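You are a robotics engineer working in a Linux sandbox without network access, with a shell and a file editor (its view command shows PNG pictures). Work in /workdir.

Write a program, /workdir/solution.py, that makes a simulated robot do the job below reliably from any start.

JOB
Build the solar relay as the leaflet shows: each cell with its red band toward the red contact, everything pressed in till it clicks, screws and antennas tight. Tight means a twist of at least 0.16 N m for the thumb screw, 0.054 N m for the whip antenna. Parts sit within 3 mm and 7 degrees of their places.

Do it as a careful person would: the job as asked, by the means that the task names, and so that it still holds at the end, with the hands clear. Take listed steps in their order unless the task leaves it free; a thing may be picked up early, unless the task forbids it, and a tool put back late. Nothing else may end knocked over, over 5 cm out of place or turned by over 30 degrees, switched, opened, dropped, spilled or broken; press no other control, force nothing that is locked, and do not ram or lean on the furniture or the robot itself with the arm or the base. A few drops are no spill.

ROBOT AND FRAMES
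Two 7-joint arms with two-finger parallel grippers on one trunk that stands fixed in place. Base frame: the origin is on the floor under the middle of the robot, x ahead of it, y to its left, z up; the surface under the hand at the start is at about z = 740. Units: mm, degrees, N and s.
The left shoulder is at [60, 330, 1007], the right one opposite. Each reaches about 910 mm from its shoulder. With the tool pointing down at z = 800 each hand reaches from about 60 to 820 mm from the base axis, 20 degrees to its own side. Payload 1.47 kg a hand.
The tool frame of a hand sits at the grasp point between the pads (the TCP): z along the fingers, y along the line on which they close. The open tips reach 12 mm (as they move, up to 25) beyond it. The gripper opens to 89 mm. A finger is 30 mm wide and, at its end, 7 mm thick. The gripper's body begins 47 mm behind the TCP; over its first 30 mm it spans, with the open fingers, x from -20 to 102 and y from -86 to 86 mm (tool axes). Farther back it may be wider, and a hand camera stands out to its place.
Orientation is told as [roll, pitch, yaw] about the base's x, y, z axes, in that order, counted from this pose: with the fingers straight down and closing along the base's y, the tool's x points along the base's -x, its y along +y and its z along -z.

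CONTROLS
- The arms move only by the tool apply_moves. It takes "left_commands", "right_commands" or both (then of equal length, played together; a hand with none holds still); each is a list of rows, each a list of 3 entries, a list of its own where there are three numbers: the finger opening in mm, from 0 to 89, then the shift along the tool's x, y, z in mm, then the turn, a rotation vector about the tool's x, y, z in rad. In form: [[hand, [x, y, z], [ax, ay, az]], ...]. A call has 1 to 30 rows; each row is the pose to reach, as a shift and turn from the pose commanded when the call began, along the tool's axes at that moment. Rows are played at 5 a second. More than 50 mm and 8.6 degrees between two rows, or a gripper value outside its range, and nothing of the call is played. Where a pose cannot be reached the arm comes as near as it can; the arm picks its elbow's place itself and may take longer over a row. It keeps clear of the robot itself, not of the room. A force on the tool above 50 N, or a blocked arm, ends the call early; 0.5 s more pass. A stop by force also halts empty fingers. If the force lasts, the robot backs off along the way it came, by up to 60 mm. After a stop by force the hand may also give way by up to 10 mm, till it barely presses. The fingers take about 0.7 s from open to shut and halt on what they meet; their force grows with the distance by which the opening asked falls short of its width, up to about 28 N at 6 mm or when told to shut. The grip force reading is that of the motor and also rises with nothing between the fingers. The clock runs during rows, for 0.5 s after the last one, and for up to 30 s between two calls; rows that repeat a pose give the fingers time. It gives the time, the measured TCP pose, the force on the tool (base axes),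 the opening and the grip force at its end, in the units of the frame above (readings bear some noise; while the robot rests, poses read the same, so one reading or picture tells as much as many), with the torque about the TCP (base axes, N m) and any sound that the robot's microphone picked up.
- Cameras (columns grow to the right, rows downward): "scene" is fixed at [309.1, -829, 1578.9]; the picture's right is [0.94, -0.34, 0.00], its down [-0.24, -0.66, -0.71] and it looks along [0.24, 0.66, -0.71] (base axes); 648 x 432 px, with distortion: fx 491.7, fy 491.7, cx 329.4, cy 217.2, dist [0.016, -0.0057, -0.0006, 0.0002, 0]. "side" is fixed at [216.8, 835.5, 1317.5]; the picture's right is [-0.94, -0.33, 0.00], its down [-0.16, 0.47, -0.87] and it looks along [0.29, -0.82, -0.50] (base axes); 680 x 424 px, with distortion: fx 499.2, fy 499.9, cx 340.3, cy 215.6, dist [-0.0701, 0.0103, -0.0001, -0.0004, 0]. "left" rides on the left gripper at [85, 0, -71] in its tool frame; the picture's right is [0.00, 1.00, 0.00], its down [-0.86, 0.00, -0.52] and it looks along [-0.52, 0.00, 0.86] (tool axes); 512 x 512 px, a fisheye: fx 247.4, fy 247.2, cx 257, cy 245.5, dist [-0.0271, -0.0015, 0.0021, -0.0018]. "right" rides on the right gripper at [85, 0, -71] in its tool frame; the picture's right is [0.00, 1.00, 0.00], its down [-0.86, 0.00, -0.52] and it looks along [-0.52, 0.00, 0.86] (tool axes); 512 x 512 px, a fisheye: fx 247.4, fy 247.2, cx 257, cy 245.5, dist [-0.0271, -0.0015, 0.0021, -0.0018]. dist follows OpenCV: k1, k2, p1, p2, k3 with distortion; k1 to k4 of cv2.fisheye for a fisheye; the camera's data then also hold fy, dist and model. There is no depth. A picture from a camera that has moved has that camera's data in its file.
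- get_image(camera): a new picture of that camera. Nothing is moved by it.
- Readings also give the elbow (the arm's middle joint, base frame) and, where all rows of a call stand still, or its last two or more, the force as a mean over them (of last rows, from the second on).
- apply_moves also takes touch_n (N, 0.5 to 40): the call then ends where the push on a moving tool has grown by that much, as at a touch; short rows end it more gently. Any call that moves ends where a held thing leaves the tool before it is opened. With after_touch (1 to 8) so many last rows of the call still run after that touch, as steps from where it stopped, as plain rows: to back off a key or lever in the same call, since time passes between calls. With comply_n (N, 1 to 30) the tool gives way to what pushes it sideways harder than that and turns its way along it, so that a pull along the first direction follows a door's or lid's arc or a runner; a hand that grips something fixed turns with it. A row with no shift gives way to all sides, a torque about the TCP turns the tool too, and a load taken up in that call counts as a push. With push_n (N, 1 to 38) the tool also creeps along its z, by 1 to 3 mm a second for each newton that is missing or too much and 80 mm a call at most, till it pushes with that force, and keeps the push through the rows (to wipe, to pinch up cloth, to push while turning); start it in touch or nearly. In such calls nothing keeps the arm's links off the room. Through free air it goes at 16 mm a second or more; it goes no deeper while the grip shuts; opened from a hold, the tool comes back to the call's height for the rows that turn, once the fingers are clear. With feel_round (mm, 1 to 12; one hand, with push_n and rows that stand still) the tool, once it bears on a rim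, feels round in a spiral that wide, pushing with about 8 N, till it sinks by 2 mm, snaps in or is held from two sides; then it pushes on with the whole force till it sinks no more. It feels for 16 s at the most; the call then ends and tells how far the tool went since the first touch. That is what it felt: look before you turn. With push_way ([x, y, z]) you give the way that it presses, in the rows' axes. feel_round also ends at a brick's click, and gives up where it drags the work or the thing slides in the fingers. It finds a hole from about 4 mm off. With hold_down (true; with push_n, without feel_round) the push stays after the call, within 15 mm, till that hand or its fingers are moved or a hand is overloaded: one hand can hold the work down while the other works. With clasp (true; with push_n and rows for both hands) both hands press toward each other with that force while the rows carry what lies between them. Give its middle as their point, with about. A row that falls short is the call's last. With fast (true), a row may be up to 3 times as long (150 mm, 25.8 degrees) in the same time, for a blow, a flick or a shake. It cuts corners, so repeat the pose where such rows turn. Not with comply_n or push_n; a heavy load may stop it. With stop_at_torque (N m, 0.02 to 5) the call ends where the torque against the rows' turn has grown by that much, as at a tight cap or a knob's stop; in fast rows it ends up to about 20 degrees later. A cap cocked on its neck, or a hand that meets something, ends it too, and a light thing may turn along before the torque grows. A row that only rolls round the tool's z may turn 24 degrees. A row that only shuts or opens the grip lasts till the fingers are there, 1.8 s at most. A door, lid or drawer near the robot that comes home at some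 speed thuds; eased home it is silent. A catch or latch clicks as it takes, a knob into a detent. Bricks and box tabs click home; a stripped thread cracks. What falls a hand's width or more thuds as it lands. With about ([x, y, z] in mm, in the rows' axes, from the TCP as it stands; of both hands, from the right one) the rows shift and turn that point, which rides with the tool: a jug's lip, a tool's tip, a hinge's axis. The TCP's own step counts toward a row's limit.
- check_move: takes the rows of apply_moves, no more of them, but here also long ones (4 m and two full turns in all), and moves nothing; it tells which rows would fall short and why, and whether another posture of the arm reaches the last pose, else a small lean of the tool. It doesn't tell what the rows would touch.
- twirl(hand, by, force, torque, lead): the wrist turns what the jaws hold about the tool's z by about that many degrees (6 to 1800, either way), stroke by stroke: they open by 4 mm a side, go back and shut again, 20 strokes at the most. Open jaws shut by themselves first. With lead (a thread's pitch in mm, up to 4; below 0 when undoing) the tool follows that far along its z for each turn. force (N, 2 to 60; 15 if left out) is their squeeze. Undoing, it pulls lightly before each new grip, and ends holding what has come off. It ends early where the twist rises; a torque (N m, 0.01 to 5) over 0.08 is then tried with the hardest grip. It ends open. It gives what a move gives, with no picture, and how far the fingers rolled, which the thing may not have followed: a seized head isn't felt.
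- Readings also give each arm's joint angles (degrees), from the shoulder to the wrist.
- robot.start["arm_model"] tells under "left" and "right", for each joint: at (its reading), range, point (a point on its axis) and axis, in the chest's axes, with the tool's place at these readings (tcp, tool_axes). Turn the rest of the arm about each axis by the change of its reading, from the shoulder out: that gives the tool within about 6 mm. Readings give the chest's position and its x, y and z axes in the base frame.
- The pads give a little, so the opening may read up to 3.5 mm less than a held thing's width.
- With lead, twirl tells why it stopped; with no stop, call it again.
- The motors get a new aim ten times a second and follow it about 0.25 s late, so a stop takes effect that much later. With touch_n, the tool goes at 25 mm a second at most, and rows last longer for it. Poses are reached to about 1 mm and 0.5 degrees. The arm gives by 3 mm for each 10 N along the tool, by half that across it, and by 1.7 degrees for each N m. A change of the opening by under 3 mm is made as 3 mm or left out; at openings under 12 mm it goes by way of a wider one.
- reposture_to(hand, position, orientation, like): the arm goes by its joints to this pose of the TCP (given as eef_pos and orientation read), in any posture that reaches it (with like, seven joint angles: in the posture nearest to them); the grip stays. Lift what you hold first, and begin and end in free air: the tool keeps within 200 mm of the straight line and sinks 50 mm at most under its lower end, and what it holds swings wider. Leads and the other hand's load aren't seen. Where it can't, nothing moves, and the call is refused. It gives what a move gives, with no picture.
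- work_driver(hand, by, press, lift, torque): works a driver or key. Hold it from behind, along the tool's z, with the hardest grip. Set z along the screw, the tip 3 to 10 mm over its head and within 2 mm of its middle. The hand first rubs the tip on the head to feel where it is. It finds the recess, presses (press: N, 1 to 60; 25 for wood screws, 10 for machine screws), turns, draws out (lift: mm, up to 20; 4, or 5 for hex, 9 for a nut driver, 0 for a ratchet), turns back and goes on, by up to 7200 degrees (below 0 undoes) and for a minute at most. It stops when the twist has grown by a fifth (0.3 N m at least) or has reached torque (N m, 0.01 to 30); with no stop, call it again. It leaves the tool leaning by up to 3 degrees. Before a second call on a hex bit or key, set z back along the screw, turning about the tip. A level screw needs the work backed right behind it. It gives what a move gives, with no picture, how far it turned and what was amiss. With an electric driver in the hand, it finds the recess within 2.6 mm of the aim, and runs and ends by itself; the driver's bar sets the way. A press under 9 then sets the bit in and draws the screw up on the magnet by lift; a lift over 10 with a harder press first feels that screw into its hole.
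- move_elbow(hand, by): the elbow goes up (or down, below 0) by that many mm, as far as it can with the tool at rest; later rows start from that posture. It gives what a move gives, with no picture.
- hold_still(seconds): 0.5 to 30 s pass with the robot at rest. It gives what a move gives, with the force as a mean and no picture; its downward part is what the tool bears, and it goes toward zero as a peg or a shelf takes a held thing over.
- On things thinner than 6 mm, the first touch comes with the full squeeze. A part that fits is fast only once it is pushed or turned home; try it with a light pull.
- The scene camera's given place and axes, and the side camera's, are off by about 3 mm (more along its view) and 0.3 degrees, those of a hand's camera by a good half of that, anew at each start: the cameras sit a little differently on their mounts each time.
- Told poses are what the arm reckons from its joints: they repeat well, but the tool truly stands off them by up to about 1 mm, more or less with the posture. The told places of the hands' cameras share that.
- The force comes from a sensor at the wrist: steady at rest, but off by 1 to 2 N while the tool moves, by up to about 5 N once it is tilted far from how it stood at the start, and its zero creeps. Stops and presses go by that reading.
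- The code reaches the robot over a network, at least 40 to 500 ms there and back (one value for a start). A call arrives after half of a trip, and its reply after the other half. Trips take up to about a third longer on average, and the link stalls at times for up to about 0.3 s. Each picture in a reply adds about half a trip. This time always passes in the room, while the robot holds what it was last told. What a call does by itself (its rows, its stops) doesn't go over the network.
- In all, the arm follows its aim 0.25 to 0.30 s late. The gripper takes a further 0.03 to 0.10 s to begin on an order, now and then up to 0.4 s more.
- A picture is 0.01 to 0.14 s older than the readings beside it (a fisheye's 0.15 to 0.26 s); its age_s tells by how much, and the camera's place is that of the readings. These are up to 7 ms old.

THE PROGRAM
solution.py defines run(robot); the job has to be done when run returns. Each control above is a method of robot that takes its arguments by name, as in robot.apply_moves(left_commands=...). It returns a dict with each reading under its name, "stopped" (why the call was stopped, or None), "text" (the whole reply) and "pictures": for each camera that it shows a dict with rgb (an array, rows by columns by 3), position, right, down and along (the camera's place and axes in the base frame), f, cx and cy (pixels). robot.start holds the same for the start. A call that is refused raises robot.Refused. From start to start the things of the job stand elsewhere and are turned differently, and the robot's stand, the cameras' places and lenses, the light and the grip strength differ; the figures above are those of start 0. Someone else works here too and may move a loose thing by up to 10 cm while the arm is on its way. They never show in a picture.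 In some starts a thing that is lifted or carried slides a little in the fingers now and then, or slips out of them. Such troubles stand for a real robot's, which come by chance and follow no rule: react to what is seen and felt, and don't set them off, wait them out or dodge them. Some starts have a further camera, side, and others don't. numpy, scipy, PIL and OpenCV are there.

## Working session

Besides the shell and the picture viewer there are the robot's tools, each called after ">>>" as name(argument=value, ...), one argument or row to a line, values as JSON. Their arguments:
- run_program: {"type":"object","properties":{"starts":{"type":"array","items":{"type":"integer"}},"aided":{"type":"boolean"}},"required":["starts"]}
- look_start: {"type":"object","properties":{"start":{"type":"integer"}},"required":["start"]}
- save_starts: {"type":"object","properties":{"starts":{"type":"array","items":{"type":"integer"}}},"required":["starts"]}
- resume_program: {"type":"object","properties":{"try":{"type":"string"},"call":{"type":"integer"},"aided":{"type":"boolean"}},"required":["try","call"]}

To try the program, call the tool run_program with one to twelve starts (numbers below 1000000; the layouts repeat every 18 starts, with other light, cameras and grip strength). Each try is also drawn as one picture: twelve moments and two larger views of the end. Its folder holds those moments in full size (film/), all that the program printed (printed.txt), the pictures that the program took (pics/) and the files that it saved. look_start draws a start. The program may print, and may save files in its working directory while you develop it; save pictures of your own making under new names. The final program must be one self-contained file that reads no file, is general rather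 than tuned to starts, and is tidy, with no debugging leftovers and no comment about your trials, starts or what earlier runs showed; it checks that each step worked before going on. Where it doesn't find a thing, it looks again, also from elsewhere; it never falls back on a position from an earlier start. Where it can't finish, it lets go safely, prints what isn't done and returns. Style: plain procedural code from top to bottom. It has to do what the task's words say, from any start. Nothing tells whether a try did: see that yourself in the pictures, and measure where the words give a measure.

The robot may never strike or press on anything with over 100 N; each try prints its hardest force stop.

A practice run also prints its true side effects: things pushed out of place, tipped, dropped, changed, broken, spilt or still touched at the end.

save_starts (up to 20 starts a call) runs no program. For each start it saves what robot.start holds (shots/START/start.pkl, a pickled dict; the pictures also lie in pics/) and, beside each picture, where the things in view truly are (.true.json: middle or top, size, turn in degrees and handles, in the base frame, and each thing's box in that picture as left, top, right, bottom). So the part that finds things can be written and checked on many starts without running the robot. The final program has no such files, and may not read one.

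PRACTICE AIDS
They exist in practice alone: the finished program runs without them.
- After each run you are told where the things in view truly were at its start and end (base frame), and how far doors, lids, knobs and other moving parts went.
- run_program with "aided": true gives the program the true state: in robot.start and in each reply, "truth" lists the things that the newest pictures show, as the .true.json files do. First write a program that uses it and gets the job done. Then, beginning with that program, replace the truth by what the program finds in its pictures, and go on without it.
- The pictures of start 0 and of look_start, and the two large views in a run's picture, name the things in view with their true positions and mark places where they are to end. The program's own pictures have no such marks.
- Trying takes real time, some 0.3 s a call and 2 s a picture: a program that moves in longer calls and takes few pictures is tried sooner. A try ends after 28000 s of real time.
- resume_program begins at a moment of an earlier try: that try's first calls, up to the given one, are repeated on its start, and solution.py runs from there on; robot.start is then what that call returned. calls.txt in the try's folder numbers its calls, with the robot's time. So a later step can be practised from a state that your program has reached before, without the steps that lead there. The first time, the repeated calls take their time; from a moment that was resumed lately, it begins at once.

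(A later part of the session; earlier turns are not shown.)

```bash
cd /workdir && cat src/35_things.py src/40_vision.py
```

```text
# ---------------------------------------------------------------- the things' measures

SOCKETS = dict(radio=(22, 26), position=(66, 26), charger=(22, -26), sensor=(66, -26))
PLUGS = dict(radio=(21, 15, 9), position=(17, 11, 11), charger=(23, 16, 6), sensor=(15, 8, 8))
CANS = dict(radio=(16, 17, 18.6), position=(17, 17, 18.6), charger=(16, 16, 19.6), sensor=(14, 18, 19.6))
CELL_BAYS = (-68, -30)
KEEPER_POSTS = ((-49, 22), (-49, -22))
RINGS = ((-11, 44), (-11, -44))
FUSE_SLOT = (-49, -48)
EARS = ((-103, -20), (103, -20))
JACKS = ((-74, 40), (74, 40))
VENT = (0, 45)
RACK_PEGS = (-46, -88)
FIXED = ("case0", "tray0", "rack0")


def wedge(x, y, measures, margin, zs, colour, **more):
    """A module's keyed plug, or with a margin its socket."""
    wide, narrow, deep = (measure / 2 + margin for measure in measures)
    return prism([(x - narrow, y - deep), (x + narrow, y - deep), (x + wide, y + deep), (x - wide, y + deep)],
                 *zs, colour, **more)


def module(kind, colour, can_colour):
    length, width, top = CANS[kind]
    return [wedge(0, 0, PLUGS[kind], 0, (0, 8), "black"), block(0, 0, 28, 32, (8, 9.6), colour),
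            block(0, 1.5, length, width, (9.6, top), can_colour)]


def case_solids():
    solids = [block(0, 0, 184, 114, (0, 4), "slate"), box((2, 86), (-48, 48), (6.5, 8.5), "board")]
    for side in (-1, 1):
        solids += [block(0, side * 58.5, 190, 3, (0, 19.5), "slate"), block(side * 93.5, 0, 3, 114, (0, 19.5), "slate"),
                   label(0, side * 58.5, 190, 3, 19.5, "pink"), label(side * 93.5, 0, 3, 114, 19.5, "pink")]
        solids += [rod(end * 88.5, side * 53.5, 5.6, (4, 25), "slate") for end in (-1, 1)]
    for x, y in EARS:
        solids += [rod(x, y, 18, (0, 20), "grey"), hole(x, y, 5.3, 20)]
    for x, y in RINGS:
        solids += [rod(x, y, 22.3, (4, 15.6), "white"), hole(x, y, 16.7, 15.6, "slate")]
    for x in CELL_BAYS:
        solids += [label(x, 11, 14, 14, 4, "red"), label(x, -11, 14, 14, 4, "black"), label(x, -7.5, 10, 5, 4.1, "white"),
                   block(x, 36, 18, 6, (4, 26), "red"), block(x, -36, 18, 6, (4, 26), "black")]
        solids += [block(x, y, 24, 8, (4, 12), "black") for y in (-22, 22)]
    for x, y in KEEPER_POSTS:
        solids += [block(x, y, 10, 10, (4, 27), "black"), block(x, y, 5.2, 5.2, (27, 36), "black")]
    for name, (x, y) in SOCKETS.items():
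        solids += [wedge(x, y, PLUGS[name], 2, (8.5, 15.7), "black")]
    return solids + [block(*FUSE_SLOT, 22.4, 9, (4, 18.3), "black")]


def lid_solids():
    solids = [block(0, 0, 188.8, 118.8, (0, 30), "grey"), block(0, 0, 26, 20, (30, 49), "grey"),
              block(0, 0, 26, 20, (49, 50), "grey", taper=0.91),
              rod(*VENT, 16, (30, 36.5), "grey"), hole(*VENT, 10.5, 36.5, "grey")]
    for x, y in EARS:
        solids += [rod(x, y, 16.7, (0, 30), "grey"), hole(x, y, 6, 30)]
    for x, y in JACKS:
        solids += [rod(x, y, 10, (30, 32), "brass"), rod(x, y, 6, (32, 38), "brass")]
    return solids


def tray_solids():
    nests = [wedge(x, -45.5, PLUGS[kind], 2.5, (6, 13), "slate", place=turn("z", -90))
             for kind, x in zip(SOCKETS, (-69, -23, 23, 69))]
    for y in (21, 67):
        nests += [block(x, y, 9, 26, (6, 21), "slate") for x in (3, 45)] + [block(x, y, 3.5, 12, (6, 19), "slate") for x in (-10, 58)]
    nests += [rod(44.5, y, 21.5, (6, 15), "slate") for y in (-28, -71)] + [block(1.5, -49, 7.5, 21, (6, 13), "slate")]
    return [block(0, 0, 135.5, 184.5, (0, 6), "slate")] + nests


def leaflet_solids():
    return [box((0, 297), (-210, 210), (-3, 0), "paper", place=shift(z=4) @ turn("y", -61)),
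            prism([(8, 0), (195, 0), (145, 245)], -207, 207, "grey", place=turn("x", 90))]


def room_solids():
    """The wall behind the bench and the bin on the next bench, from the middle of the bench's top."""
    return [box((400, 440), (-800, 900), (0, 700), "grey"), box((240, 388), (625, 880), (0, 125), "yellow")]


def all_solids():
    return dict(
        case=case_solids(), lid=lid_solids(), tray=tray_solids(),
        radio=module("radio", "blue", "steel"), position=module("position", "purple", "steel"),
        charger=module("charger", "red", "black"), sensor=module("sensor", "yellow", "steel"),
        cell=[rod(0, 0, 18, (-32.5, -19.5), "teal"), rod(0, 0, 18, (-19.5, -12.5), "black"),
              rod(0, 0, 18, (-12.5, 12.5), "teal"), rod(0, 0, 18, (12.5, 19.5), "red"), rod(0, 0, 18, (19.5, 32.5), "teal"),
              hole(0, 0, 13, 32.5, "steel"), hole(0, 0, 13, -32.5, "steel")],
        fuse=[block(0, 0, 16, 3, (0, 7.5), "steel"), block(0, 0, 19, 6, (7.5, 20), "orange")],
        capsule=[rod(0, 0, 16, (0, 4.3), "cream"), rod(0, 0, 16, (4.3, 6.8), "slate"), rod(0, 0, 16, (6.8, 23.2), "cream"),
                 rod(0, 0, 16, (23.2, 25.7), "slate"), rod(0, 0, 16, (25.7, 30), "cream")],
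        keeper=[block(0, 0, 62, 13, (0, 12), "white"), label(0, 0, 5.6, 5.6, 0, "grey")],
        screw=[rod(0, 0, 5, (0, 36.3), "steel"), rod(0, 0, 12, (36.3, 40), "steel"), rod(0, 0, 22.6, (40, 52), "black")],
        vent=[rod(0, 0, 8.5, (0, 6), "green"), rod(0, 0, 18, (6, 16), "green"), rod(0, 0, 18, (16, 18), "green", taper=0.83)],
        panel=[block(0, 0, 30, 24, (0, 11), "black"), block(0, 0, 112, 56, (11, 17), "slate"),
               label(0, 0, 106, 50, 17, "navy")],
        leaflet=leaflet_solids(), bin=[block(0, 0, 148, 240, (0, 125), "green")], room=room_solids(),
        bench=[block(0, 0, 800, 1200, (-2, 0), "mat")],
        unseen=[box((270, 1100), (-1000, 700), (0, 125), "grey"), box((790, 1100), (-1000, 700), (0, 280), "grey")],
        antenna=[rod(0, 0, 14, (0, 7), "brass"), rod(0, 0, 13, (7, 30), "black"), rod(0, 0, 10.2, (30, 94), "black", taper=0.88)],
        rack=[block(0, 0, 50, 206, (0, 5.5), "slate"), rod(0, 88, 11.5, (5.5, 46), "slate"),
              rod(0, 40, 11.5, (5.5, 46), "slate"), rod(0, -4, 15, (5.5, 13), "slate")],
    )


def all_seats():
    """The leaflet's steps in their order: each part's kind and its pose in the case."""
    seats = [(kind, shift(x, y, 8.5)) for kind, (x, y) in SOCKETS.items()]
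    seats += [("fuse", shift(*FUSE_SLOT, 12))] + [("cell", shift(x, 0, 17) @ turn("x", -90)) for x in CELL_BAYS]
    seats += [("capsule", shift(x, y, 4)) for x, y in RINGS] + [("keeper", shift(x, y, 27)) for x, y in KEEPER_POSTS]
    seats += [("lid", shift(z=20))] + [("screw", shift(x, y, 14)) for x, y in EARS]
    seats += [("panel", shift(z=59)), ("vent", shift(*VENT, 50.5))]
    return seats + [("antenna", shift(x, y, 52)) for x, y in JACKS]


@functools.cache
def rests(kind):
    """The ways in which a thing can lie on a level top, with its middle over the origin."""
    tilts = dict(cell=[("x", 90)], fuse=[("x", 90)], screw=[("x", 90), ("x", 180)], capsule=[("x", 0), ("x", 90)],
                 keeper=[("x", 0), ("x", 90), ("x", 180)], vent=[("x", 0), ("x", 90), ("x", 180)],
                 antenna=[("x", 0), ("x", 91)], panel=[("x", 0), ("x", 180)]).get(kind, [("x", 0)])
    if kind in SOCKETS:
        tilts += [("x", 35), ("x", -35), ("x", 180), ("x", 132), ("x", -124), ("y", 121), ("y", -121)]
    part, poses = STATE["models"][kind], []
    for tilt in tilts:
        pose = turn(*tilt) @ shift(*-part["middle"])
        poses.append(lifted(pose, -carry(pose, part["corners"])[:, 2].min()))
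    return poses


def look_alikes(kind):
    """Turns about a thing's middle that change its looks only a little."""
    count = 4 if kind in (*SOCKETS, "keeper") else 2 if kind in ("lid", "tray") else 1
    return [turn("x" if kind == "keeper" else "z", 360 * k / count) for k in range(count)]


def tips(opening):
    """How far the fingertips stand beyond the TCP."""
    return math.sqrt(55 ** 2 - (opening / 2 - 9) ** 2) - 30.3


def finger_solids(opening):
    """The ends of both fingers in the tool frame: pad, plate and rib."""
    end, inner = tips(opening), opening / 2 + 0.2
    bends = np.radians([0, 30, 60, 90])
    solids = []
    for side in (np.eye(4), turn("z", 180)):
        for radius, ys in ((3.1, (-inner - 1.9, -inner)), (4.5, (-inner - 6.6, -inner - 1.9))):
            corner = np.c_[11.5 + radius * np.cos(bends), end - 4.5 + radius * np.sin(bends)]
            half = np.r_[[(11.5 + radius, end - 34)], corner]
            solids.append(prism(np.r_[half, half[::-1] * [-1, 1]], *ys, "black", place=side @ turn("x", 90)))
        solids.append(box((-8, 8), (inner + 6.6, inner + 13.6), (end - 34, end - 12), "black", place=side))
    return solids


def hand_boxes(opening):
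    """The gripper behind its fingers' ends, without the camera."""
    end, inner = tips(opening), opening / 2
    outer = 59 + 0.32 * opening
    boxes = [((-27, 30), (-53, 53), (-80, -44)), ((-38, 38), (-54, 54), (-230, -80)), ((-59, -38), (-22, 22), (-120, -80))]
    for side in (-1, 1):
        boxes += [((-16, 16), sorted((side * inner, side * (inner + 21))), (end - 70, end - 32)),
                  ((-10, 10), sorted((side * (inner + 20), side * outer)), (end - 95, end - 45))]
    return boxes


def hand_shape(opening, fingers=True):
    return shape([box(*sides, "black") for sides in hand_boxes(opening)] + (finger_solids(opening) if fingers else []))


def box_points(sides, pitch):
    """A grid of points on the faces of a box."""
    lines = [np.linspace(low, high, math.ceil((high - low) / pitch) + 1) for low, high in sides]
    points = np.stack(np.meshgrid(*lines), -1).reshape(-1, 3)
    return points[(points[:, :, None] == np.array(sides)).any((1, 2))]


@functools.cache
def hand_points(opening):
    """Points on the fingers' ends, and on the rest of the hand with its camera."""
    end, inner = tips(opening), opening / 2
    finger = np.r_[box_points(((-15, 15), (inner + 0.5, inner + 7), (end - 7, end)), 3.8),
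                   box_points(((-15, 15), (inner + 0.5, inner + 7), (end - 32, end - 12)), 7),
                   box_points(((-8, 8), (inner + 7, inner + 13.5), (end - 32, end - 12)), 7)]
    camera = [((73, 112), (-16, 16), (-100, -62)), ((30, 95), (-12, 12), (-150, -100))]
    body = np.concatenate([box_points(sides, 15) for sides in hand_boxes(opening) + camera])
    return np.r_[finger, finger * [1, -1, 1]], body


def all_models():
    return {kind: model_of(solids, 10 if kind in ("bench", "room", "unseen", "leaflet") else 2.5)
            for kind, solids in all_solids().items()}


# ---------------------------------------------------------------- pictures

MOUNT = shift(85, 0, -71) @ turn("y", -31.1) @ turn("z", 90)


def colour_tables():
    """For each colour, how well each of 32^3 pixel values fits it in some light."""
    cube = (np.indices((32, 32, 32)).reshape(3, -1).T * 8 + 4).astype(np.float32)
    tables = []
    for colour, dim, bright, sheen in COLOURS.values():
        best = np.full(len(cube), np.inf, np.float32)
        for light, white in itertools.product(np.linspace(dim, bright, 14), np.linspace(0, sheen, 5 if sheen else 1)):
            off = cube - np.minimum(np.array(colour) * light + white * np.array([1, 0.97, 0.9]), 252).astype(np.float32)
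            level = off.mean(1, keepdims=True)
            best = np.minimum(best, ((off - level) ** 2).sum(1) / 8 ** 2 + level[:, 0] ** 2 / 10 ** 2)
        tables.append(np.exp(-best / 2))
    return np.array(tables)


def bins(rgb):
    levels = np.clip(rgb, 0, 255).astype(np.int32) >> 3
    return levels[..., 0] * 1024 + levels[..., 1] * 32 + levels[..., 2]


def pixels(view, points):
    """Where points in the camera's frame show in its fisheye picture."""
    x, y, z = points[..., 0], points[..., 1], points[..., 2]
    off = np.sqrt(x * x + y * y) + 1e-9
    angle = np.arctan2(off, z)
    square = angle * angle
    k = [float(value) for value in view["dist"]]
    scale = angle * (1 + square * (k[0] + square * (k[1] + square * (k[2] + square * k[3])))) / off
    return np.stack([float(view["cx"]) + float(view["f"]) * x * scale, float(view["cy"]) + float(view["fy"]) * y * scale], -1)


def rays(view, places):
    """The directions in the camera's frame that pixels look along."""
    x, y = (places[..., 0] - view["cx"]) / view["f"], (places[..., 1] - view["cy"]) / view["fy"]
    bent = np.hypot(x, y) + 1e-9
    angle, k = bent, view["dist"]
    for _ in range(5):
        square = angle * angle
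        angle = bent / (1 + square * (k[0] + square * (k[1] + square * (k[2] + square * k[3]))))
    return np.stack([x / bent * np.sin(angle), y / bent * np.sin(angle), np.cos(angle)], -1)


def sample(image, places):
    flat = places.reshape(len(places), -1, 2).astype(np.float32)
    values = cv2.remap(image, flat[..., 0], flat[..., 1], cv2.INTER_LINEAR, borderMode=cv2.BORDER_REPLICATE)
    return values.reshape(places.shape[:-1] + image.shape[2:])


def framed(view, places):
    return np.hypot(places[..., 0] - 255.5, places[..., 1] - 255.5) < 246


def covered(view, points, screens):
    """Which points (camera frame) lie behind the screens, a list of (model, pose in the base frame)."""
    hidden = np.zeros(len(points), bool)
    ranges = np.linalg.norm(points, axis=1)
    for model, pose in screens:
        local = inverse(pose) @ view["camera"]
        ways = (points / ranges[:, None]) @ local[:3, :3].T
        middle = model["middle"] - local[:3, 3]
        near = ~hidden & (middle @ middle - np.maximum(ways @ middle, 0) ** 2 < model["radius"] ** 2)
        if near.any():
            hidden[near] = cast(model, local[:3, 3], ways[near])[0] < ranges[near] - 1.0
    return hidden


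def outline(view, model, pose, screens):
    """The model's edge points that show: model points, pixels, normals there, and the colours on both sides."""
    edges = model["edges"]
    seen = inverse(view["camera"]) @ pose
    eye = inverse(seen)[:3, 3]
    edges = edges[facing(edges, unit(eye - edges[:, :3])) & framed(view, pixels(view, carry(seen, edges[:, :3])))]
    points = carry(seen, edges[:, :3])
    edges = edges[~covered(view, points + 0.6 * unit(points), [(model, pose)])
                  & ~covered(view, points, screens + [view["hand"]])]
    points = carry(seen, edges[:, :3])
    places = pixels(view, points)
    normals = unit(pixels(view, carry(seen, edges[:, :3] + 0.1 * edges[:, 3:6])) - places)[:, ::-1] * [1, -1]
    sides, keep = [], np.ones(len(edges), bool)
    for sign in (-1, 1):
        beside = rays(view, places + sign * 1.3 * normals)
        depth, first = cast(model, eye, beside @ seen[:3, :3])
        sides.append(np.where(np.isinf(depth), -1, model["colours"][first]))
        beside = rays(view, places + sign * 2.5 * normals)
        keep &= ~covered(view, beside * np.linalg.norm(points, axis=1, keepdims=True), [view["hand"]])
    keep &= (sides[0] >= 0) | (sides[1] >= 0)
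    return dict(points=edges[keep, :3], places=places[keep], normals=normals[keep], before=sides[0][keep],
                after=sides[1][keep], solid=edges[keep, 12].astype(int))


def match_edges(view, model, pose, reach, screens):
    """Looks across each edge point, up to reach pixels, for the step in colour that the model expects."""
    found = outline(view, model, pose, screens)
    found["view"] = view
    count = len(found["points"])
    if count == 0:
        return dict(found, targets=np.zeros((0, 2)), weights=np.zeros(0), offsets=np.zeros(0), worth=np.zeros(0))
    steps = np.arange(-reach - 1.5, reach + 1.6, 0.5)
    lines = found["places"][:, None] + steps[:, None] * found["normals"][:, None]
    along = found["normals"][:, None, ::-1] * [1, -1]
    profile = sum(sample(view["image"], lines + side * along) for side in (-1, 0, 1)) / 3
    slope = np.linalg.norm(profile[:, 2:] - profile[:, :-2], axis=2) / (0.5 + profile[:, 1:-1].mean(2) / 240)
    kinds = bins(profile)
    before, after = found["before"][:, None], found["after"][:, None]
    fit_before = np.where(before >= 0, STATE["tables"][before, kinds[:, :-6]], 1 - 0.5 * STATE["tables"][after, kinds[:, :-6]])
    fit_after = np.where(after >= 0, STATE["tables"][after, kinds[:, 6:]], 1 - 0.5 * STATE["tables"][before, kinds[:, 6:]])
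    here, left, right = slope[:, 2:-2], slope[:, 1:-3], slope[:, 3:-1]
    scores = (here >= left) * (here >= right) * np.maximum(here - 5, 0) / (here + 15) * (0.2 + 0.8 * fit_before) * (0.2 + 0.8 * fit_after)
    best = np.arange(count), (scores / (1 + (steps[3:-3] / reach) ** 2)).argmax(1)
    bend = np.maximum(2 * here[best] - left[best] - right[best], 1e-3)
    found["offsets"] = steps[3:-3][best[1]] + np.clip(0.25 * (right[best] - left[best]) / bend, -0.25, 0.25)
    found["targets"] = found["places"] + found["offsets"][:, None] * found["normals"]
    found["worth"] = np.where(found["before"] == found["after"], 0.3, 1.0)
    found["weights"] = scores[best] * found["worth"]
    return found


def misses(found, seen):
    """Pixel distances of the matched edges when the model stands at seen in the camera's frame."""
    return ((pixels(found["view"], carry(seen, found["points"])) - found["targets"]) * found["normals"]).sum(1)


def adjust(residuals, weights, start, leeway, width):
    """Robust least squares; leeway says how far each value may be from 0."""
    values = np.array(start, float)
    for _ in range(4):
        now = residuals(values)
        slopes = np.array([(residuals(values + step) - now) / 1e-3 for step in np.diag(leeway) * 1e-3]).T
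        trust = weights / (1 + (now / width) ** 2) ** 2
        values -= leeway * np.linalg.solve(slopes.T @ (trust[:, None] * slopes) + np.eye(len(values)),
                                           slopes.T @ (trust * now) + values / leeway)
    return values


def fit(sights, pose, leeway, reaches=(6, 4, 2.5, 1.5), axes=np.eye(4)):
    """Moves a model till its edges lie on the pictures' edges. A sight is a view, the model and what may hide it;
    leeway is in mm and degrees along and about the axes. Gives the pose and the share of edges borne out."""
    pivot = shift(*carry(pose, sights[0][1]["middle"]))
    pivot[:3, :3] = axes[:3, :3]
    local = inverse(pivot) @ pose
    leeway = np.r_[leeway[:3], np.radians(leeway[3:])]
    values = np.zeros(6)
    frames = [inverse(view["camera"]) @ pivot for view, _, _ in sights]

    def residuals(six):
        moved = twist(six) @ local
        return np.concatenate([misses(found, frame @ moved) for found, frame in zip(founds, frames)])

    for reach in reaches:
        founds = [match_edges(view, shown, pivot @ twist(values) @ local, reach, hiding) for view, shown, hiding in sights]
        weights = np.concatenate([found["weights"] for found in founds])
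        values = adjust(residuals, weights, values, leeway, 0.6 * reach)
    worth = np.concatenate([found["worth"] for found in founds])
    support = (np.minimum(weights / 0.4, worth) * np.exp(-residuals(values) ** 2 / 1.2)).sum() / (worth.sum() + 5)
    return pivot @ twist(values) @ local, support
```

```bash
cd /workdir && cat src/50_room.py src/55_motion.py src/57_look.py
```

```text
# ---------------------------------------------------------------- room for the hands

MAP_CORNER = np.array([0, -1150])
MAP_SIZE = np.array([1200, 2000])


def add(kind, pose):
    name = kind + str(sum(thing["kind"] == kind for thing in STATE["things"].values()))
    STATE["things"][name] = dict(name=name, kind=kind, pose=pose, hand=None, parts=[])
    return STATE["things"][name]


def model(thing):
    return STATE["models"][thing["kind"]]


def middle(thing):
    return carry(thing["pose"], model(thing)["middle"])


def standing(*without):
    """The things whose places are known, but for those in a hand and the given ones."""
    return [thing for thing in STATE["things"].values()
            if thing["pose"] is not None and thing["hand"] is None and not any(thing is other for other in without)]


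@functools.lru_cache(200)
def footprint(kind, numbers):
    """For each solid of a thing at a pose: where its patch of the height map begins, and the heights."""
    pose, patches = np.reshape(numbers, (4, 4)), []
    for piece in STATE["models"][kind]["pieces"]:
        corners = carry(pose, piece["corners"])[:, :2] - MAP_CORNER
        low = np.clip(corners.min(0).astype(int) - 1, 0, MAP_SIZE - 1)
        high = np.clip(corners.max(0).astype(int) + 3, low + 1, MAP_SIZE)
        cells = np.indices(high - low).reshape(2, -1).T + low + MAP_CORNER
        origins = carry(inverse(pose), np.c_[cells, np.full(len(cells), 2000.0)])
        patches.append((low, 2000 - cast(piece, origins, -pose[None, 2, :3])[0].reshape(high - low)))
    return patches


def relief(things):
    """Height maps of these things on the table: as they are, and grown sideways by 4 and by 14 mm."""
    heights = np.full(MAP_SIZE, TABLE, np.float32)
    for thing in things:
        for (x, y), tops in footprint(thing["kind"], tuple(thing["pose"].flat)):
            patch = heights[x:x + tops.shape[0], y:y + tops.shape[1]]
            np.maximum(patch, tops, out=patch)
    near = cv2.dilate(heights, cv2.getStructuringElement(cv2.MORPH_ELLIPSE, (9, 9)))
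    return heights, near, cv2.dilate(near, np.ones((19, 19), np.uint8))


def above(heights, points):
    """How far the lowest of each row of points stays above a height map."""
    cells = np.clip((points[..., :2] - MAP_CORNER + 0.5).astype(int), 0, MAP_SIZE - 1)
    return (points[..., 2] - heights[cells[..., 0], cells[..., 1]]).min(-1)


def headroom(heights, poses, points):
    poses = np.asarray(poses, np.float32).reshape(-1, 4, 4)
    return above(heights, points.astype(np.float32) @ np.swapaxes(poses[:, :3, :3], 1, 2) + poses[:, None, :3, 3])


def arm_room(maps, hand, joints):
    """How far the wrist and forearm stay above everything."""
    places = chain(hand, joints)[1]
    spine = np.stack([places[:, 4] + share * (places[:, 3] - places[:, 4]) for share in (0, 0.2, 0.4, 0.7)], 1)
    around = np.array([(50, 0, -20), (-50, 0, -20), (0, 50, -20), (0, -50, -20), (0, 0, -58)])
    return above(maps[2], (spine[:, :, None] + around).reshape(len(joints), 20, 3))


def held(hand):
    return next((thing for thing in STATE["things"].values() if thing["hand"] == hand), None)


def travel_points(hand):
    """Points on the hand as it is now, and on what it holds."""
    fingers, body = hand_points(round(opening(hand)))
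    points = [fingers[::3], body]
    thing = held(hand)
    if thing is not None:
        points.append(carry(thing["hold"], model(thing)["skin"]["points"][::3]))
    return np.concatenate(points)


# ---------------------------------------------------------------- moving

class Trouble(Exception):
    """A step went wrong in a way that a new look and a new try may mend."""


class Refusal(Trouble):
    """The robot would not play a call; nothing moved."""


def order(control, **arguments):
    """Calls a control and keeps its readings."""
    try:
        reply = getattr(STATE["robot"], control)(**arguments)
    except STATE["robot"].Refused as refusal:
        raise Refusal(f"{control} was refused: {refusal}") from refusal
    STATE["now"] = {**STATE["now"], **reply}
    STATE["heard"] += str(reply.get("heard") or "")
    return reply


def tool(hand):
    pose = shift(*STATE["now"][hand + "_eef_pos"])
    pose[:3, :3] = Rotation.from_euler("xyz", STATE["now"][hand + "_orientation"], degrees=True).as_matrix()
    return pose @ DOWN


def opening(hand):
    return float(np.clip(STATE["now"][hand + "_opening"], 0, 89))


def force(hand):
    return STATE["now"][hand + "_force"] - STATE["tare"][hand]


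def tare(hand):
    STATE["tare"][hand] = np.array(STATE["now"][hand + "_force"])


def rows_to(hand, goals, step, rest=0):
    """Rows along straight lines from the tool's measured pose through the goals."""
    poses = [tool(hand)]
    for goal in goals:
        length, angle = apart(poses[-1], goal)
        poses += list(between(poses[-1], goal, max(1, math.ceil(length / step), math.ceil(angle / 8))))
    sixes = [untwist(inverse(poses[0]) @ pose) for pose in poses[1:] + poses[-1:] * rest]
    return [[STATE["grip"][hand], six[:3].tolist(), six[3:].tolist()] for six in sixes]


def move(hand, *goals, step=35, rest=0, **options):
    while len(rows_to(hand, goals, step, rest)) > 30 and step < 45:
        step *= 1.1
    reply = order("apply_moves", **{hand + "_commands": rows_to(hand, goals, step, rest)}, **options)
    check_load(hand)
    return reply


def check_load(hand):
    """Notices a part that has left the fingers."""
    thing = held(hand)
    if thing is not None and opening(hand) < 0.45 * thing["width"]:
        thing.update(hand=None, pose=None, last=tool(hand) @ thing["hold"])
        raise Trouble(f"the {thing['name']} slipped out of the fingers")


def glide(hand, *goals, step=35):
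    """A move through free air."""
    reply = move(hand, *goals, step=step)
    if reply["stopped"]:
        raise Trouble("a move was stopped: " + reply["stopped"])


def settle(hand, goal):
    for _ in range(3):
        length, angle = apart(tool(hand), goal)
        if length < 0.7 and angle < 0.4:
            return
        glide(hand, goal, step=15)
    if apart(tool(hand), goal)[0] > 2.5:
        raise Trouble("the arm falls short of its goal")


def set_grip(hand, width):
    STATE["grip"][hand] = float(width)
    order("apply_moves", **{hand + "_commands": [[float(width), [0, 0, 0], [0, 0, 0]]]})


def swing(hand, pose, joints):
    angles = Rotation.from_matrix((pose @ DOWN)[:3, :3]).as_euler("xyz", degrees=True)
    reply = order("reposture_to", hand=hand, position=pose[:3, 3].tolist(), orientation=angles.tolist(),
                  like=joints.tolist())
    check_load(hand)
    if reply["stopped"]:
        raise Trouble("a swing was stopped: " + reply["stopped"])


def ways_out(hand, pose, maps, points):
    """Poses above and nearer to the shoulder that a straight move reaches: pose, joint angles, detour."""
    inward = (STATE["arms"][hand]["point"][0] - pose[:3, 3]) * [1, 1, 0]
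    spare = max(np.linalg.norm(inward) - 380, 0)
    steps = [(0, 0), (20, 0), (45, 0), (75, 0), (110, 0), (45, 40), (80, 70), (130, 60), (130, 170), (190, 260)]
    poses = [shift(*(rise * UP + min(pull, spare) * unit(inward))) @ pose for rise, pull in steps]
    joints, costs = postures(hand, poses)
    least = min(headroom(maps[1], pose, points)[0] - 1, 8)
    return [(end, angles, rise + pull / 2) for end, angles, cost, (rise, pull) in zip(poses, joints, costs, steps)
            if np.isfinite(cost) and headroom(maps[1], between(pose, end, 20), points).min() > least]


def swing_is_clear(hand, start, end, maps, points):
    joints = np.linspace(start, end, 40)
    poses = chain(hand, joints)[0]
    places = poses[:, :3, 3]
    bulge = np.linalg.norm(places - np.linspace(places[0], places[-1], 40), axis=1).max()
    return (bulge < 170 and places[:, 2].min() > min(places[0, 2], places[-1, 2]) - 40
            and headroom(maps[2], poses, points).min() > 18 and arm_room(maps, hand, joints).min() > 15)


def travel(hand, goal):
    """Takes the tool to a pose in free air, passing over everything no higher than is needed."""
    for other in HANDS:
        if other != hand and not STATE["aside"][other]:
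            park(other)
    STATE["aside"][hand] = False
    go_over(hand, goal)


def go_over(hand, goal):
    maps, points = relief(standing()), travel_points(hand)
    here, now = tool(hand), np.array(STATE["now"][hand + "_joint angles"])
    ends = ways_out(hand, goal, maps, points)
    if not ends:
        raise Trouble("a pose is out of reach")
    least = min(headroom(maps[1], [here, goal], points).min() - 1, 10)
    if (np.abs(ends[0][1] - now).max() < 25 and apart(here, goal)[0] < 160
            and headroom(maps[1], between(here, goal, 25), points).min() > least):
        return glide(hand, goal)
    starts = ways_out(hand, here, maps, points)
    followed = solve(hand, [start for start, _, _ in starts], seeds=[now] * len(starts))[0] if starts else []
    starts = [(start, angles, detour) for (start, _, detour), angles in zip(starts, followed)] + [(here, now, 1)]
    refused = -1
    for start, end in sorted(itertools.product(starts, ends), key=lambda pair: pair[0][2] + pair[1][2]):
        if end[2] > refused and swing_is_clear(hand, start[1], end[1], maps, points):
            if apart(tool(hand), start[0])[0] > 5:
                glide(hand, start[0])
            try:
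                swing(hand, *end[:2])
            except Refusal:
                refused = end[2] + 30
                continue
            if end[2] > 0:
                glide(hand, goal, step=25)
            return
    raise Trouble("there is no clear way")


def park(hand):
    side = 1 if hand == "left" else -1
    go_over(hand, shift(330, side * 540, 1000) @ turn("z", 180 + side * 20) @ DOWN)
    STATE["aside"][hand] = True


# ---------------------------------------------------------------- looking

def view_from(hand, picture):
    view = {key: picture[key] for key in ("f", "fy", "cx", "cy", "dist")}
    view.update(side=hand, tool=tool(hand), opening=opening(hand), camera=tool(hand) @ STATE["mounts"][hand],
                hand=(hand_shape(opening(hand)), tool(hand)), rgb=picture["rgb"],
                loads=[(held(side), tool(side) @ held(side)["hold"]) for side in HANDS if held(side) is not None])
    balance(view)
    return view


def balance(view):
    """Takes the camera's colour cast out of a picture and brings the table in it to the usual brightness."""
    view["image"] = (view["rgb"] * STATE["casts"][view["side"]]).astype(np.float32)
    some = view["image"][10:350:4, 30:480:4].reshape(-1, 3) + 1
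    red, green, blue = some.T
    table = green[(np.abs(red / green - 1.11) < 0.09) & (np.abs(blue / green - 0.81) < 0.07) & (green > 60)]
    if len(table) > 200:
        view["image"] *= 160 / float(np.percentile(table, 60))


def find_cast(hand, views):
    """Finds a camera's colour cast from the mat, which covers the far half of the table."""
    spots = np.array(list(itertools.product(range(600, 780, 12), range(-600, 300, 12), [TABLE])))
    colours = []
    for view in views:
        points = carry(inverse(view["camera"]), spots)
        points = points[framed(view, pixels(view, points)) & ~covered(view, points, [view["hand"]])]
        if len(points):
            colours.append(sample(view["rgb"], pixels(view, points)) + 1.0)
    colours = np.concatenate(colours)
    STATE["casts"][hand] = np.divide(COLOURS["mat"][0], 156) / np.median(colours / colours[:, 1:2], 0)
    for view in views:
        balance(view)


def look(hand):
    time.sleep(0.5)
    return view_from(hand, order("get_image", camera=hand)["pictures"][hand])


def calibrate(hand, views):
    """Finds how the camera sits on its mount from where the fingers show."""
    fingers = {width: model_of(finger_solids(width), 1.5) for width in {round(view["opening"], 1) for view in views}}
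    sights = [(dict(view, camera=MOUNT, hand=(hand_shape(view["opening"], fingers=False), np.eye(4))),
               fingers[round(view["opening"], 1)], []) for view in views]
    pose, support = fit(sights, np.eye(4), [3, 3, 3, 0.3, 0.3, 0.3], (12, 8, 5, 3, 2, 1.5))
    STATE["mounts"][hand] = inverse(pose) @ MOUNT
    for view in views:
        view["camera"] = view["tool"] @ STATE["mounts"][hand]
    return support


def screens(view, thing):
    """What may hide a thing in a view: the other things that stand about, and what the hands held then."""
    things = [(other, other["pose"]) for other in standing(thing)] + view["loads"]
    return [(model(other), pose) for other, pose in things if other is not thing]


def viewpoints(hand, target, distance, maps):
    """Tool poses that put a point in the clear part of the hand's picture, and a cost for each."""
    aim = DOWN @ inverse(shift(*carry(MOUNT, [0, -0.2 * distance, distance])))
    poses = np.array([shift(*target) @ turn("z", yaw) @ turn("y", tilt) @ aim
                      for yaw in range(0, 360, 20) for tilt in (-15, 0, 20, 40, 55)])
    joints, costs = postures(hand, poses)
    room = np.minimum(headroom(maps[2], poses, travel_points(hand)), arm_room(maps, hand, joints))
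    costs += np.abs(joints - STATE["now"][hand + "_joint angles"]).max(1) / 150
    return poses, np.where(room > 20, costs, np.inf)
```

```bash
cd /workdir && cat src/58_search.py src/59_find.py
```

```text
# ---------------------------------------------------------------- searching the pictures

FIELD = np.stack(np.meshgrid(np.arange(200, 1000, 4.0), np.arange(-920, 560, 4.0), indexing="ij"), -1)
TUMBLES = Rotation.random(700, random_state=1).as_matrix()


def layer(view, shown, pose):
    """How far a shape lies along each ray of a half-size picture."""
    local = inverse(pose) @ view["camera"]
    ways, depth = view["rays"] @ local[:3, :3].T, np.full(256 * 256, np.inf, np.float32)

    def meeting_ball(piece, among):
        centre = piece["middle"] - local[:3, 3]
        reach = centre @ centre - piece["radius"] ** 2
        return among if reach < 0 else among[ways[among] @ centre > math.sqrt(reach)]

    near = meeting_ball(shown, np.arange(len(ways)))
    for piece in shown.get("pieces", [shown]):
        some = meeting_ball(piece, near)
        if len(some):
            depth[some] = np.minimum(depth[some], cast(piece, local[:3, 3], ways[some])[0])
    return depth.reshape(256, 256)


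def prepare(view):
    """Adds to a view its rays, the grain of its edges, and where the hand and the table top show."""
    places = np.indices((256, 256))[::-1].reshape(2, -1).T * 2 + 0.5
    view["rays"] = rays(view, places)
    smooth = cv2.GaussianBlur(view["image"], (0, 0), 0.7)
    across, down = (cv2.Sobel(smooth, -1, *axis) / (4 + smooth.mean(2, keepdims=True) / 30) for axis in ((1, 0), (0, 1)))
    grain = np.dstack([(down ** 2 - across ** 2).sum(2), -2 * (across * down).sum(2)])
    grain /= (across ** 2 + down ** 2).sum(2, keepdims=True) + 12 ** 2
    view["grain"] = cv2.GaussianBlur(grain, (0, 0), 0.8).reshape(-1, 2)
    view["bins"] = bins(view["image"])
    blind = np.isfinite(layer(view, *view["hand"])) | ~framed(view, places).reshape(256, 256)
    view["blind"] = cv2.dilate(blind.astype(np.uint8), np.ones((3, 3), np.uint8)) > 0
    view["layers"] = {}


def doubled(half):
    return np.repeat(np.repeat(half, 2, 0), 2, 1)


def evidence(view, thing, expected=None):
    """What each pixel says for the thing's colours, against those of whatever else is known to show there,
    leaving out where the thing is expected; and how far each ray is free."""
    if "rays" not in view:
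        prepare(view)
    layers = [np.full((256, 256), 5000, np.float32)]
    for shown, pose in screens(view, thing):
        key = id(shown), pose.tobytes()
        if key not in view["layers"]:
            view["layers"][key] = layer(view, shown, pose)
        layers.append(view["layers"][key])
    owners, depth = np.argmin(layers, 0), np.where(view["blind"], 0, np.min(layers, 0))
    owners[view["blind"]] = 0
    others = doubled(np.isinf(layer(view, model(thing), expected))) if expected is not None else True
    owners, depth, usual = doubled(owners), doubled(depth), np.empty((512, 512), np.float32)
    for owner in np.flatnonzero(np.bincount(owners.ravel())):
        own = view["bins"][(owners == owner) & others]
        counts = ndimage.gaussian_filter(np.bincount(own, minlength=32 ** 3).reshape(32, 32, 32).astype(np.float32), 0.7)
        usual[owners == owner] = counts.ravel()[view["bins"][owners == owner]] / (len(own) + 30) + 2e-6
    says = np.zeros((len(NAMES), 512, 512), np.float32)
    for colour in np.unique(model(thing)["skin"]["colours"]):
        doubt, table = 0.55 if NAMES[colour] == "steel" else 0.15, STATE["tables"][colour]
        odds = doubt + (1 - doubt) * table[view["bins"]] / table.sum() / usual
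        says[colour] = cv2.GaussianBlur(np.minimum(np.log(odds), 2.2), (0, 0), 0.6)
    return dict(view=view, says=says.reshape(len(NAMES), -1), depth=depth.ravel())


def cells_of(sight, points):
    """The pixels of points in the camera's frame, their numbers, and whether the points show there."""
    places = pixels(sight["view"], points)
    rounded = np.clip(places + 0.5, 0, 511).astype(np.int32)
    cells = rounded[..., 1] * 512 + rounded[..., 0]
    return places, cells, (points * points).sum(-1) < (sight["depth"][cells] + 4) ** 2


def rate(thing, sights, poses):
    """How well the thing at each pose explains the colours and edges in the sights; about 1 is a good match."""
    looks, count = model(thing)["looks"], model(thing)["looks"]["colours"].shape[1]
    scores, seen_share = np.zeros(len(poses)), np.zeros(len(poses))
    for sight in sights:
        seen = (inverse(sight["view"]["camera"]) @ poses).astype(np.float32)
        eyes = -np.einsum("nji,nj->ni", seen[:, :3, :3], seen[:, :3, 3]) - model(thing)["middle"]
        nearest = (eyes @ SIGHTS.T).argmax(1)
        places, cells, shows = cells_of(sight, looks["points"][nearest] @ np.swapaxes(seen[:, :3, :3], 1, 2) + seen[:, None, :3, 3])
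        colour = (sight["says"][looks["colours"][nearest], cells[:, :count]] * shows[:, :count]).mean(1)
        way = unit(places[:, 2 * count:] - places[:, count:2 * count])
        grain = sight["view"]["grain"][cells[:, count:2 * count]]
        edges = grain[..., 0] * (way[..., 0] ** 2 - way[..., 1] ** 2) + grain[..., 1] * 2 * way[..., 0] * way[..., 1]
        edges = ((edges - 0.12) * shows[:, count:2 * count]).mean(1)
        weight = 200 / np.linalg.norm(eyes, axis=1)
        scores += weight * (0.35 * colour * looks["area"][nearest] / looks["area"].mean()
                            + 1.6 * edges * looks["length"][nearest] / looks["length"].mean())
        seen_share += weight * (0.25 + 0.75 * shows.mean(1))
    return scores / (seen_share + 0.1)


def on_bench(points):
    return (np.abs(carry(inverse(STATE["things"]["bench0"]["pose"]), points)) < (375, 580, 110)).all(-1)


def likely_spots(thing, sights, ground, around, count):
    """The places on the table where the thing's colours gather."""
    part = model(thing)
    cells = (FIELD - MAP_CORNER).astype(int)
    grid = np.dstack([FIELD, ground[cells[..., 0], cells[..., 1]] + rests(thing["kind"])[0][2] @ np.r_[part["middle"], 1]])
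    colours, amounts = np.unique(part["looks"]["colours"][SIGHTS[:, 2] > -0.3], return_counts=True)
    sums, weights = np.zeros((len(colours),) + FIELD.shape[:2]), np.full(FIELD.shape[:2], 0.1)
    for sight in sights:
        points = carry(inverse(sight["view"]["camera"]), grid).astype(np.float32)
        _, cells, shows = cells_of(sight, points)
        weight = shows * 300 ** 2 / (points * points).sum(-1)
        sums += np.maximum(sight["says"][colours[:, None, None], cells], 0) * weight
        weights += weight
    heat = sum(np.sqrt(amount * cv2.GaussianBlur(total / weights, (0, 0), part["radius"] / 9))
               for amount, total in zip(amounts, sums))
    remote = np.linalg.norm(FIELD - around[0][:2], axis=2) / around[1]
    heat *= (remote < 1) * (1 - 0.4 * remote)
    heat *= on_bench(grid)
    spots = []
    while len(spots) < count and heat.max() > 0:
        spots.append(grid[np.unravel_index(heat.argmax(), heat.shape)])
        heat[np.linalg.norm(FIELD - spots[-1][:2], axis=2) < 1.1 * part["radius"]] = 0
    return spots


def best_sights(sights, spot, count=4):
    """The nearest sights that show the surroundings of a spot."""
    ranked = []
    for sight in sights:
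        points = carry(inverse(sight["view"]["camera"]), spot + 10 * SIGHTS[60::6])
        ranked.append(cells_of(sight, points)[2].mean() / np.linalg.norm(points[0]))
    return [sights[k] for k in np.argsort(ranked)[::-1][:count] if ranked[k] > 0.45 * max(ranked)]


def jiggled(poses, centre, shifts, turns, chance):
    """The poses shifted at random, and turned at random about the thing's middle."""
    moved = poses.copy()
    moved[:, :3, :3] = Rotation.from_rotvec(chance.normal(size=(len(poses), 3)) * turns).as_matrix() @ poses[:, :3, :3]
    moved[:, :3, 3] += (poses - moved)[:, :3, :3] @ centre + chance.normal(size=(len(poses), 3)) * shifts
    return moved


def climb(judge, poses, centre, shifts, turns):
    """Improves the best of many poses by ever smaller random steps; gives the best pose and its score."""
    chance, scores = np.random.default_rng(0), judge(poses)
    for size, kept in zip(np.geomspace(1, 0.08, 16), np.geomspace(24, 3, 16).astype(int)):
        best = np.argsort(-scores)[:kept]
        tries = np.repeat(poses[best], 200 // len(best), 0)
        steps = size * chance.uniform(0.3, 1.3, (len(tries), 1))
        steps[::200 // len(best)] = 0
        tries = jiggled(tries, centre, steps * shifts, steps * turns, chance)
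        rated = judge(tries).reshape(len(best), -1)
        poses, scores = tries.reshape(len(best), -1, 4, 4)[np.arange(len(best)), rated.argmax(1)], rated.max(1)
    return poses[scores.argmax()], scores.max()


def pose_at(thing, sights, spot, ground, tumbled):
    """The best pose near a spot, either among those of rest or among all, and its score."""
    part, radius = model(thing), model(thing)["radius"]
    feet = np.r_[part["skin"]["points"][::8], part["corners"][::max(1, len(part["corners"]) // 60)]]

    def judge(poses):
        gaps = headroom(ground, poses, feet)
        poses[:, 2, 3] -= gaps - np.clip(gaps, -1, 2.5) if tumbled else gaps
        return rate(thing, sights, poses) + 0.04 * poses[:, 2, 2]

    if tumbled:
        poses = np.tile(np.eye(4), (len(TUMBLES), 1, 1))
        poses[:, :3, :3], poses[:, :3, 3] = TUMBLES, -TUMBLES @ part["middle"]
    else:
        poses = np.array([turn("z", yaw) @ rest for yaw in range(0, 360, 10) for rest in rests(thing["kind"])])
    poses, chance = np.tile(shift(*spot[:2], TABLE) @ poses, (3000 // len(poses), 1, 1)), np.random.default_rng(0)
    poses = jiggled(poses, part["middle"], chance.uniform(0.1, 0.6, (len(poses), 1)) * [radius, radius, 0], 0, chance)
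    step = 0.15 * radius + 1.5
    return climb(judge, poses, part["middle"], np.array([step, step, 2 * tumbled]), 0.25 * np.array([tumbled, tumbled, 1]))


def grounded(thing, pose):
    """The pose raised or lowered a little, so that the thing rests on what is under it."""
    ground = cv2.erode(relief(standing(thing))[0], np.ones((5, 5), np.uint8))
    gap = headroom(ground, pose, np.r_[model(thing)["corners"], model(thing)["edges"][:, :3]])[0]
    return lifted(pose, -gap) if abs(gap) < 3.5 else pose


def fit_thing(thing, views, pose, *settings, **options):
    return fit([(view, model(thing), screens(view, thing)) for view in views], pose, *settings, **options)


def sharpen(thing, views, pose, tilt):
    """Fits a pose and its look-alikes to the edges in the views; gives the one that they bear out best."""
    centre = shift(*model(thing)["middle"])
    fits = [fit_thing(thing, views, pose @ centre @ double @ inverse(centre), [3, 3, 1.5, tilt, tilt, 6], (5, 3.5, 2.5, 1.5))
            for double in look_alikes(thing["kind"])]
    return max(fits, key=lambda fitted: fitted[1] + 0.015 * fitted[0][2, 2])[0]


def twin_places(thing):
    """The middles of the other things of this kind, loose or built in."""
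    places = [middle(other) for other in standing(thing) if other["kind"] == thing["kind"]]
    for case in standing(thing):
        places += [carry(case["pose"] @ seat, model(thing)["middle"]) for kind, seat in case["parts"] if kind == thing["kind"]]
    return np.reshape(places, (-1, 3))


def search(thing, views, around=((600, -150), 3000), count=14):
    """The thing's likeliest pose within a circle, by colours and edges in the views, and its score."""
    sights = [evidence(view, thing, thing.get("last") if thing["pose"] is None else thing["pose"]) for view in views]
    ground = cv2.erode(relief(standing(thing))[0], np.ones((5, 5), np.uint8))
    best = dict(pose=None, worth=0.0)
    for tried, spot in enumerate(likely_spots(thing, sights, ground, around, count)):
        if tried >= 3 and best["worth"] > 0.8 or tried >= 4 and model(thing)["radius"] > 50:
            break
        near = best_sights(sights, spot)
        for tumbled in (False, True)[:1 if thing["name"] in FIXED else 2] if near else ():
            pose, score = pose_at(thing, near, spot, ground, tumbled)
            worth = score * (0.9 if tumbled else 1) * (1 - 0.4 * math.dist(spot[:2], around[0][:2]) / max(around[1], 500))
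            place = carry(pose, model(thing)["middle"])
            if worth > best["worth"] and on_bench(place) and (np.linalg.norm(twin_places(thing) - place, axis=1) > 9).all():
                best = dict(pose=pose, worth=worth, score=score, tilt=6 if tumbled else 0.7, sights=near)
    if best["pose"] is None:
        return None, 0.0
    return sharpen(thing, [sight["view"] for sight in best["sights"]], best["pose"], best["tilt"]), best["score"]


def find_furniture(views):
    """Finds the bin and the leaflet along the back of the bench; the bin marks the bench's corner."""
    for kind in ("bin", "leaflet"):
        thing = add(kind, None)
        poses = np.array([shift(x, y, TABLE) for x in range(740, 980, 12) for y in range(-400, 500, 12)])
        judge = functools.partial(rate, thing, [evidence(view, thing) for view in views])
        thing["pose"], _ = climb(judge, poses, np.zeros(3), np.array([8, 8, 0]), np.array([0, 0, 0.02]))
        if kind == "bin":
            for other in ("bench", "room"):
                add(other, shift(*thing["pose"][:3, 3] - (312, 440, 0)))


# ---------------------------------------------------------------- finding things

SURVEY = dict(right=[(430, -180), (430, -420), (430, -660), (690, -660), (690, -420), (690, -180)],
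              left=[(430, 60), (690, 60), (690, 300), (430, 300)])
SEARCH_ORDER = ("case tray rack lid panel keeper keeper cell cell radio position charger sensor fuse vent "
                "screw screw capsule capsule").split()


def look_at(hand, spot, distance, earlier=()):
    """A picture of a spot from above, and from another side than the earlier views."""
    poses, costs = viewpoints(hand, spot, distance, relief(standing()))
    eyes = (poses @ MOUNT)[:, :3, 3]
    costs += np.degrees(np.arccos(np.clip(unit(eyes - spot)[:, 2], -1, 1))) / 25
    for view in earlier:
        costs += 3 * (np.linalg.norm(eyes - view["camera"][:3, 3], axis=1) < 0.45 * distance)
    if np.isinf(costs.min()):
        raise Trouble("a spot is out of sight")
    travel(hand, poses[costs.argmin()])
    return look(hand)


def look_round(stations, distance, earlier=()):
    """Pictures of all those spots that can be seen; stations are pairs of a hand and a spot."""
    views = []
    for hand, spot in stations:
        try:
            views.append(look_at(hand, np.array([*spot[:2], TABLE]), distance, [*earlier, *views]))
        except Trouble as trouble:
            print(trouble)
    return views


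def survey(earlier=()):
    return look_round([(hand, spot) for hand, spots in SURVEY.items() for spot in spots], 300, earlier)


def find_everything():
    views = {hand: [view_from(hand, STATE["robot"].start["pictures"][hand])] for hand in HANDS}
    for hand in HANDS:
        set_grip(hand, 25)
        calibrate(hand, views[hand] + [look(hand)])
    add("unseen", shift(z=TABLE))
    views = survey()
    del STATE["things"]["unseen0"]
    for hand in HANDS:
        find_cast(hand, [view for view in views if view["side"] == hand])
    find_furniture(views)
    for kind in SEARCH_ORDER:
        thing = add(kind, None)
        pose, score = search(thing, views)
        thing.update(pose=pose if score > 0.45 else None, last=STATE["things"]["bench0"]["pose"] if pose is None else pose)
        if thing["pose"] is None:
            find_again(thing)
        if kind == "rack":
            for y in RACK_PEGS:
                add("antenna", thing["pose"] @ shift(0, y, 5.5))


def lose(thing, why):
    thing.update(last=thing["pose"], pose=None)
    raise Trouble(f"the {thing['name']} {why}")


def look_closely(thing, pose, earlier=()):
    spot = carry(pose, model(thing)["middle"])
    hand = "left" if spot[1] > 0 else "right"
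    return look_round([(hand, spot)] * 2, 170 + model(thing)["radius"], earlier)


def find_again(thing):
    """Looks for a thing round its last place, then all over the bench. A doubtful find gets a closer look."""
    spot, views = carry(thing["last"], model(thing)["middle"]), look_closely(thing, thing["last"])
    for attempt, reach in enumerate((200, 800, 800, 1400, 1400)):
        if attempt % 2:
            views += survey(views)
        pose, score = search(thing, views, (spot, reach))
        if score > 0.3 and (attempt or score < 0.7):
            close = look_closely(thing, pose, views)
            pose, score = search(thing, close, (carry(pose, model(thing)["middle"]), 30), count=2)
            views += close
        if score > 0.45:
            thing["pose"] = pose
            return
    raise Trouble(f"the {thing['name']} is nowhere to be seen")


def locate(thing, views):
    """Pins down a thing at close range; its pose is spun to lie nearest to the expected one."""
    pose, score = search(thing, views, (middle(thing), 25), count=1)
    if score < 0.45:
        lose(thing, "is not where it was")
    return min(pose @ spins(thing["kind"]), key=lambda spun: apart(spun, thing["pose"])[1])


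def locate_case(views):
    case = STATE["things"]["case0"]
    judge = functools.partial(rate, case, [evidence(view, case, case["pose"]) for view in views])
    pose, score = climb(judge, case["pose"][None], np.zeros(3), np.array([3, 3, 0]), np.array([0, 0, 0.02]))
    if score < 0.45:
        lose(case, "is not where it was")
    case["pose"] = fit_thing(case, views, pose, [4, 4, 1.5, 0.3, 0.3, 2])[0]


def turned_by(poses, pose):
    return np.degrees(np.linalg.norm(poses[:, :3, :3] - pose[:3, :3], axis=(1, 2))) / math.sqrt(2)


def slipped(judge, thing, shifts, pitch):
    """The best hold among those that a part may slip to between the pads, and its score."""
    chance, centre = np.random.default_rng(0), model(thing)["middle"]
    sizes = chance.uniform(0, 1, (1200, 1))
    holds = jiggled(np.tile(thing["hold"], (1200, 1, 1)), centre, sizes * shifts, sizes * [0, pitch, 0], chance)
    return climb(judge, holds, centre, np.divide(shifts, 3), np.array([0, pitch / 4, 0]))


def check_hold(thing, view):
    """Finds how a part sits between the pads. It tends to slide down in them; any other change must be plain to see."""
    sights, centre = [evidence(view, thing, view["tool"] @ thing["hold"])], model(thing)["middle"]
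    downhill = turn("y", math.degrees(math.atan2(-view["tool"][2, 0], -view["tool"][2, 2])))

    def judge(holds):
        across, _, down = ((carry(holds, centre) - carry(thing["hold"], centre)) @ downhill[:3, :3]).T
        return (rate(thing, sights, view["tool"] @ holds) - 0.05 * np.abs(across) - 0.02 * turned_by(holds, thing["hold"])
                - np.maximum(0.005 * down, -0.04 * down))

    tumbled, best = slipped(judge, thing, (6, 0, 6), 0.35)
    holds = np.array([shift(*(length * downhill[:3, 2])) @ thing["hold"] for length in np.arange(-2, 14, 0.5)])
    scores = judge(holds)
    hold, loose = (tumbled, 1) if best > scores.max() + 0.12 else (holds[scores.argmax()], 0.03)
    pose, _ = fit([(view, model(thing), [])], view["tool"] @ hold, [loose, 0.1, 1, 0.01, 2 * loose, 0.01], (3, 2, 1.5),
                  axes=view["tool"] @ downhill)
    thing["hold"], view["loads"] = inverse(view["tool"]) @ pose, [(thing, pose)]


def locate_held(thing, views):
    """Pins down a part in one hand from the other hand's views."""
    giver, centre = tool(thing["hand"]), model(thing)["middle"]
    sights = [evidence(view, thing, giver @ thing["hold"]) for view in views]

    def judge(holds):
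        steps = carry(holds, centre) - carry(thing["hold"], centre)
        return (rate(thing, sights, giver @ holds) - 0.01 * turned_by(holds, thing["hold"])
                - np.linalg.norm(steps * [0.01, 0.02, 0.01], axis=1))

    (hold, score), (tumbled, best) = (slipped(judge, thing, (6, 2, 6), pitch) for pitch in (0, 0.35))
    hold, pitch = (tumbled, 2) if best > score + 0.08 else (hold, 0.4)
    hiding = [(hand_shape(opening(thing["hand"])), giver)]
    return fit([(view, model(thing), hiding) for view in views], giver @ hold, [2, 2, 2, 0.4, pitch, 0.4], (3, 2, 1.5),
               axes=giver)[0]
```

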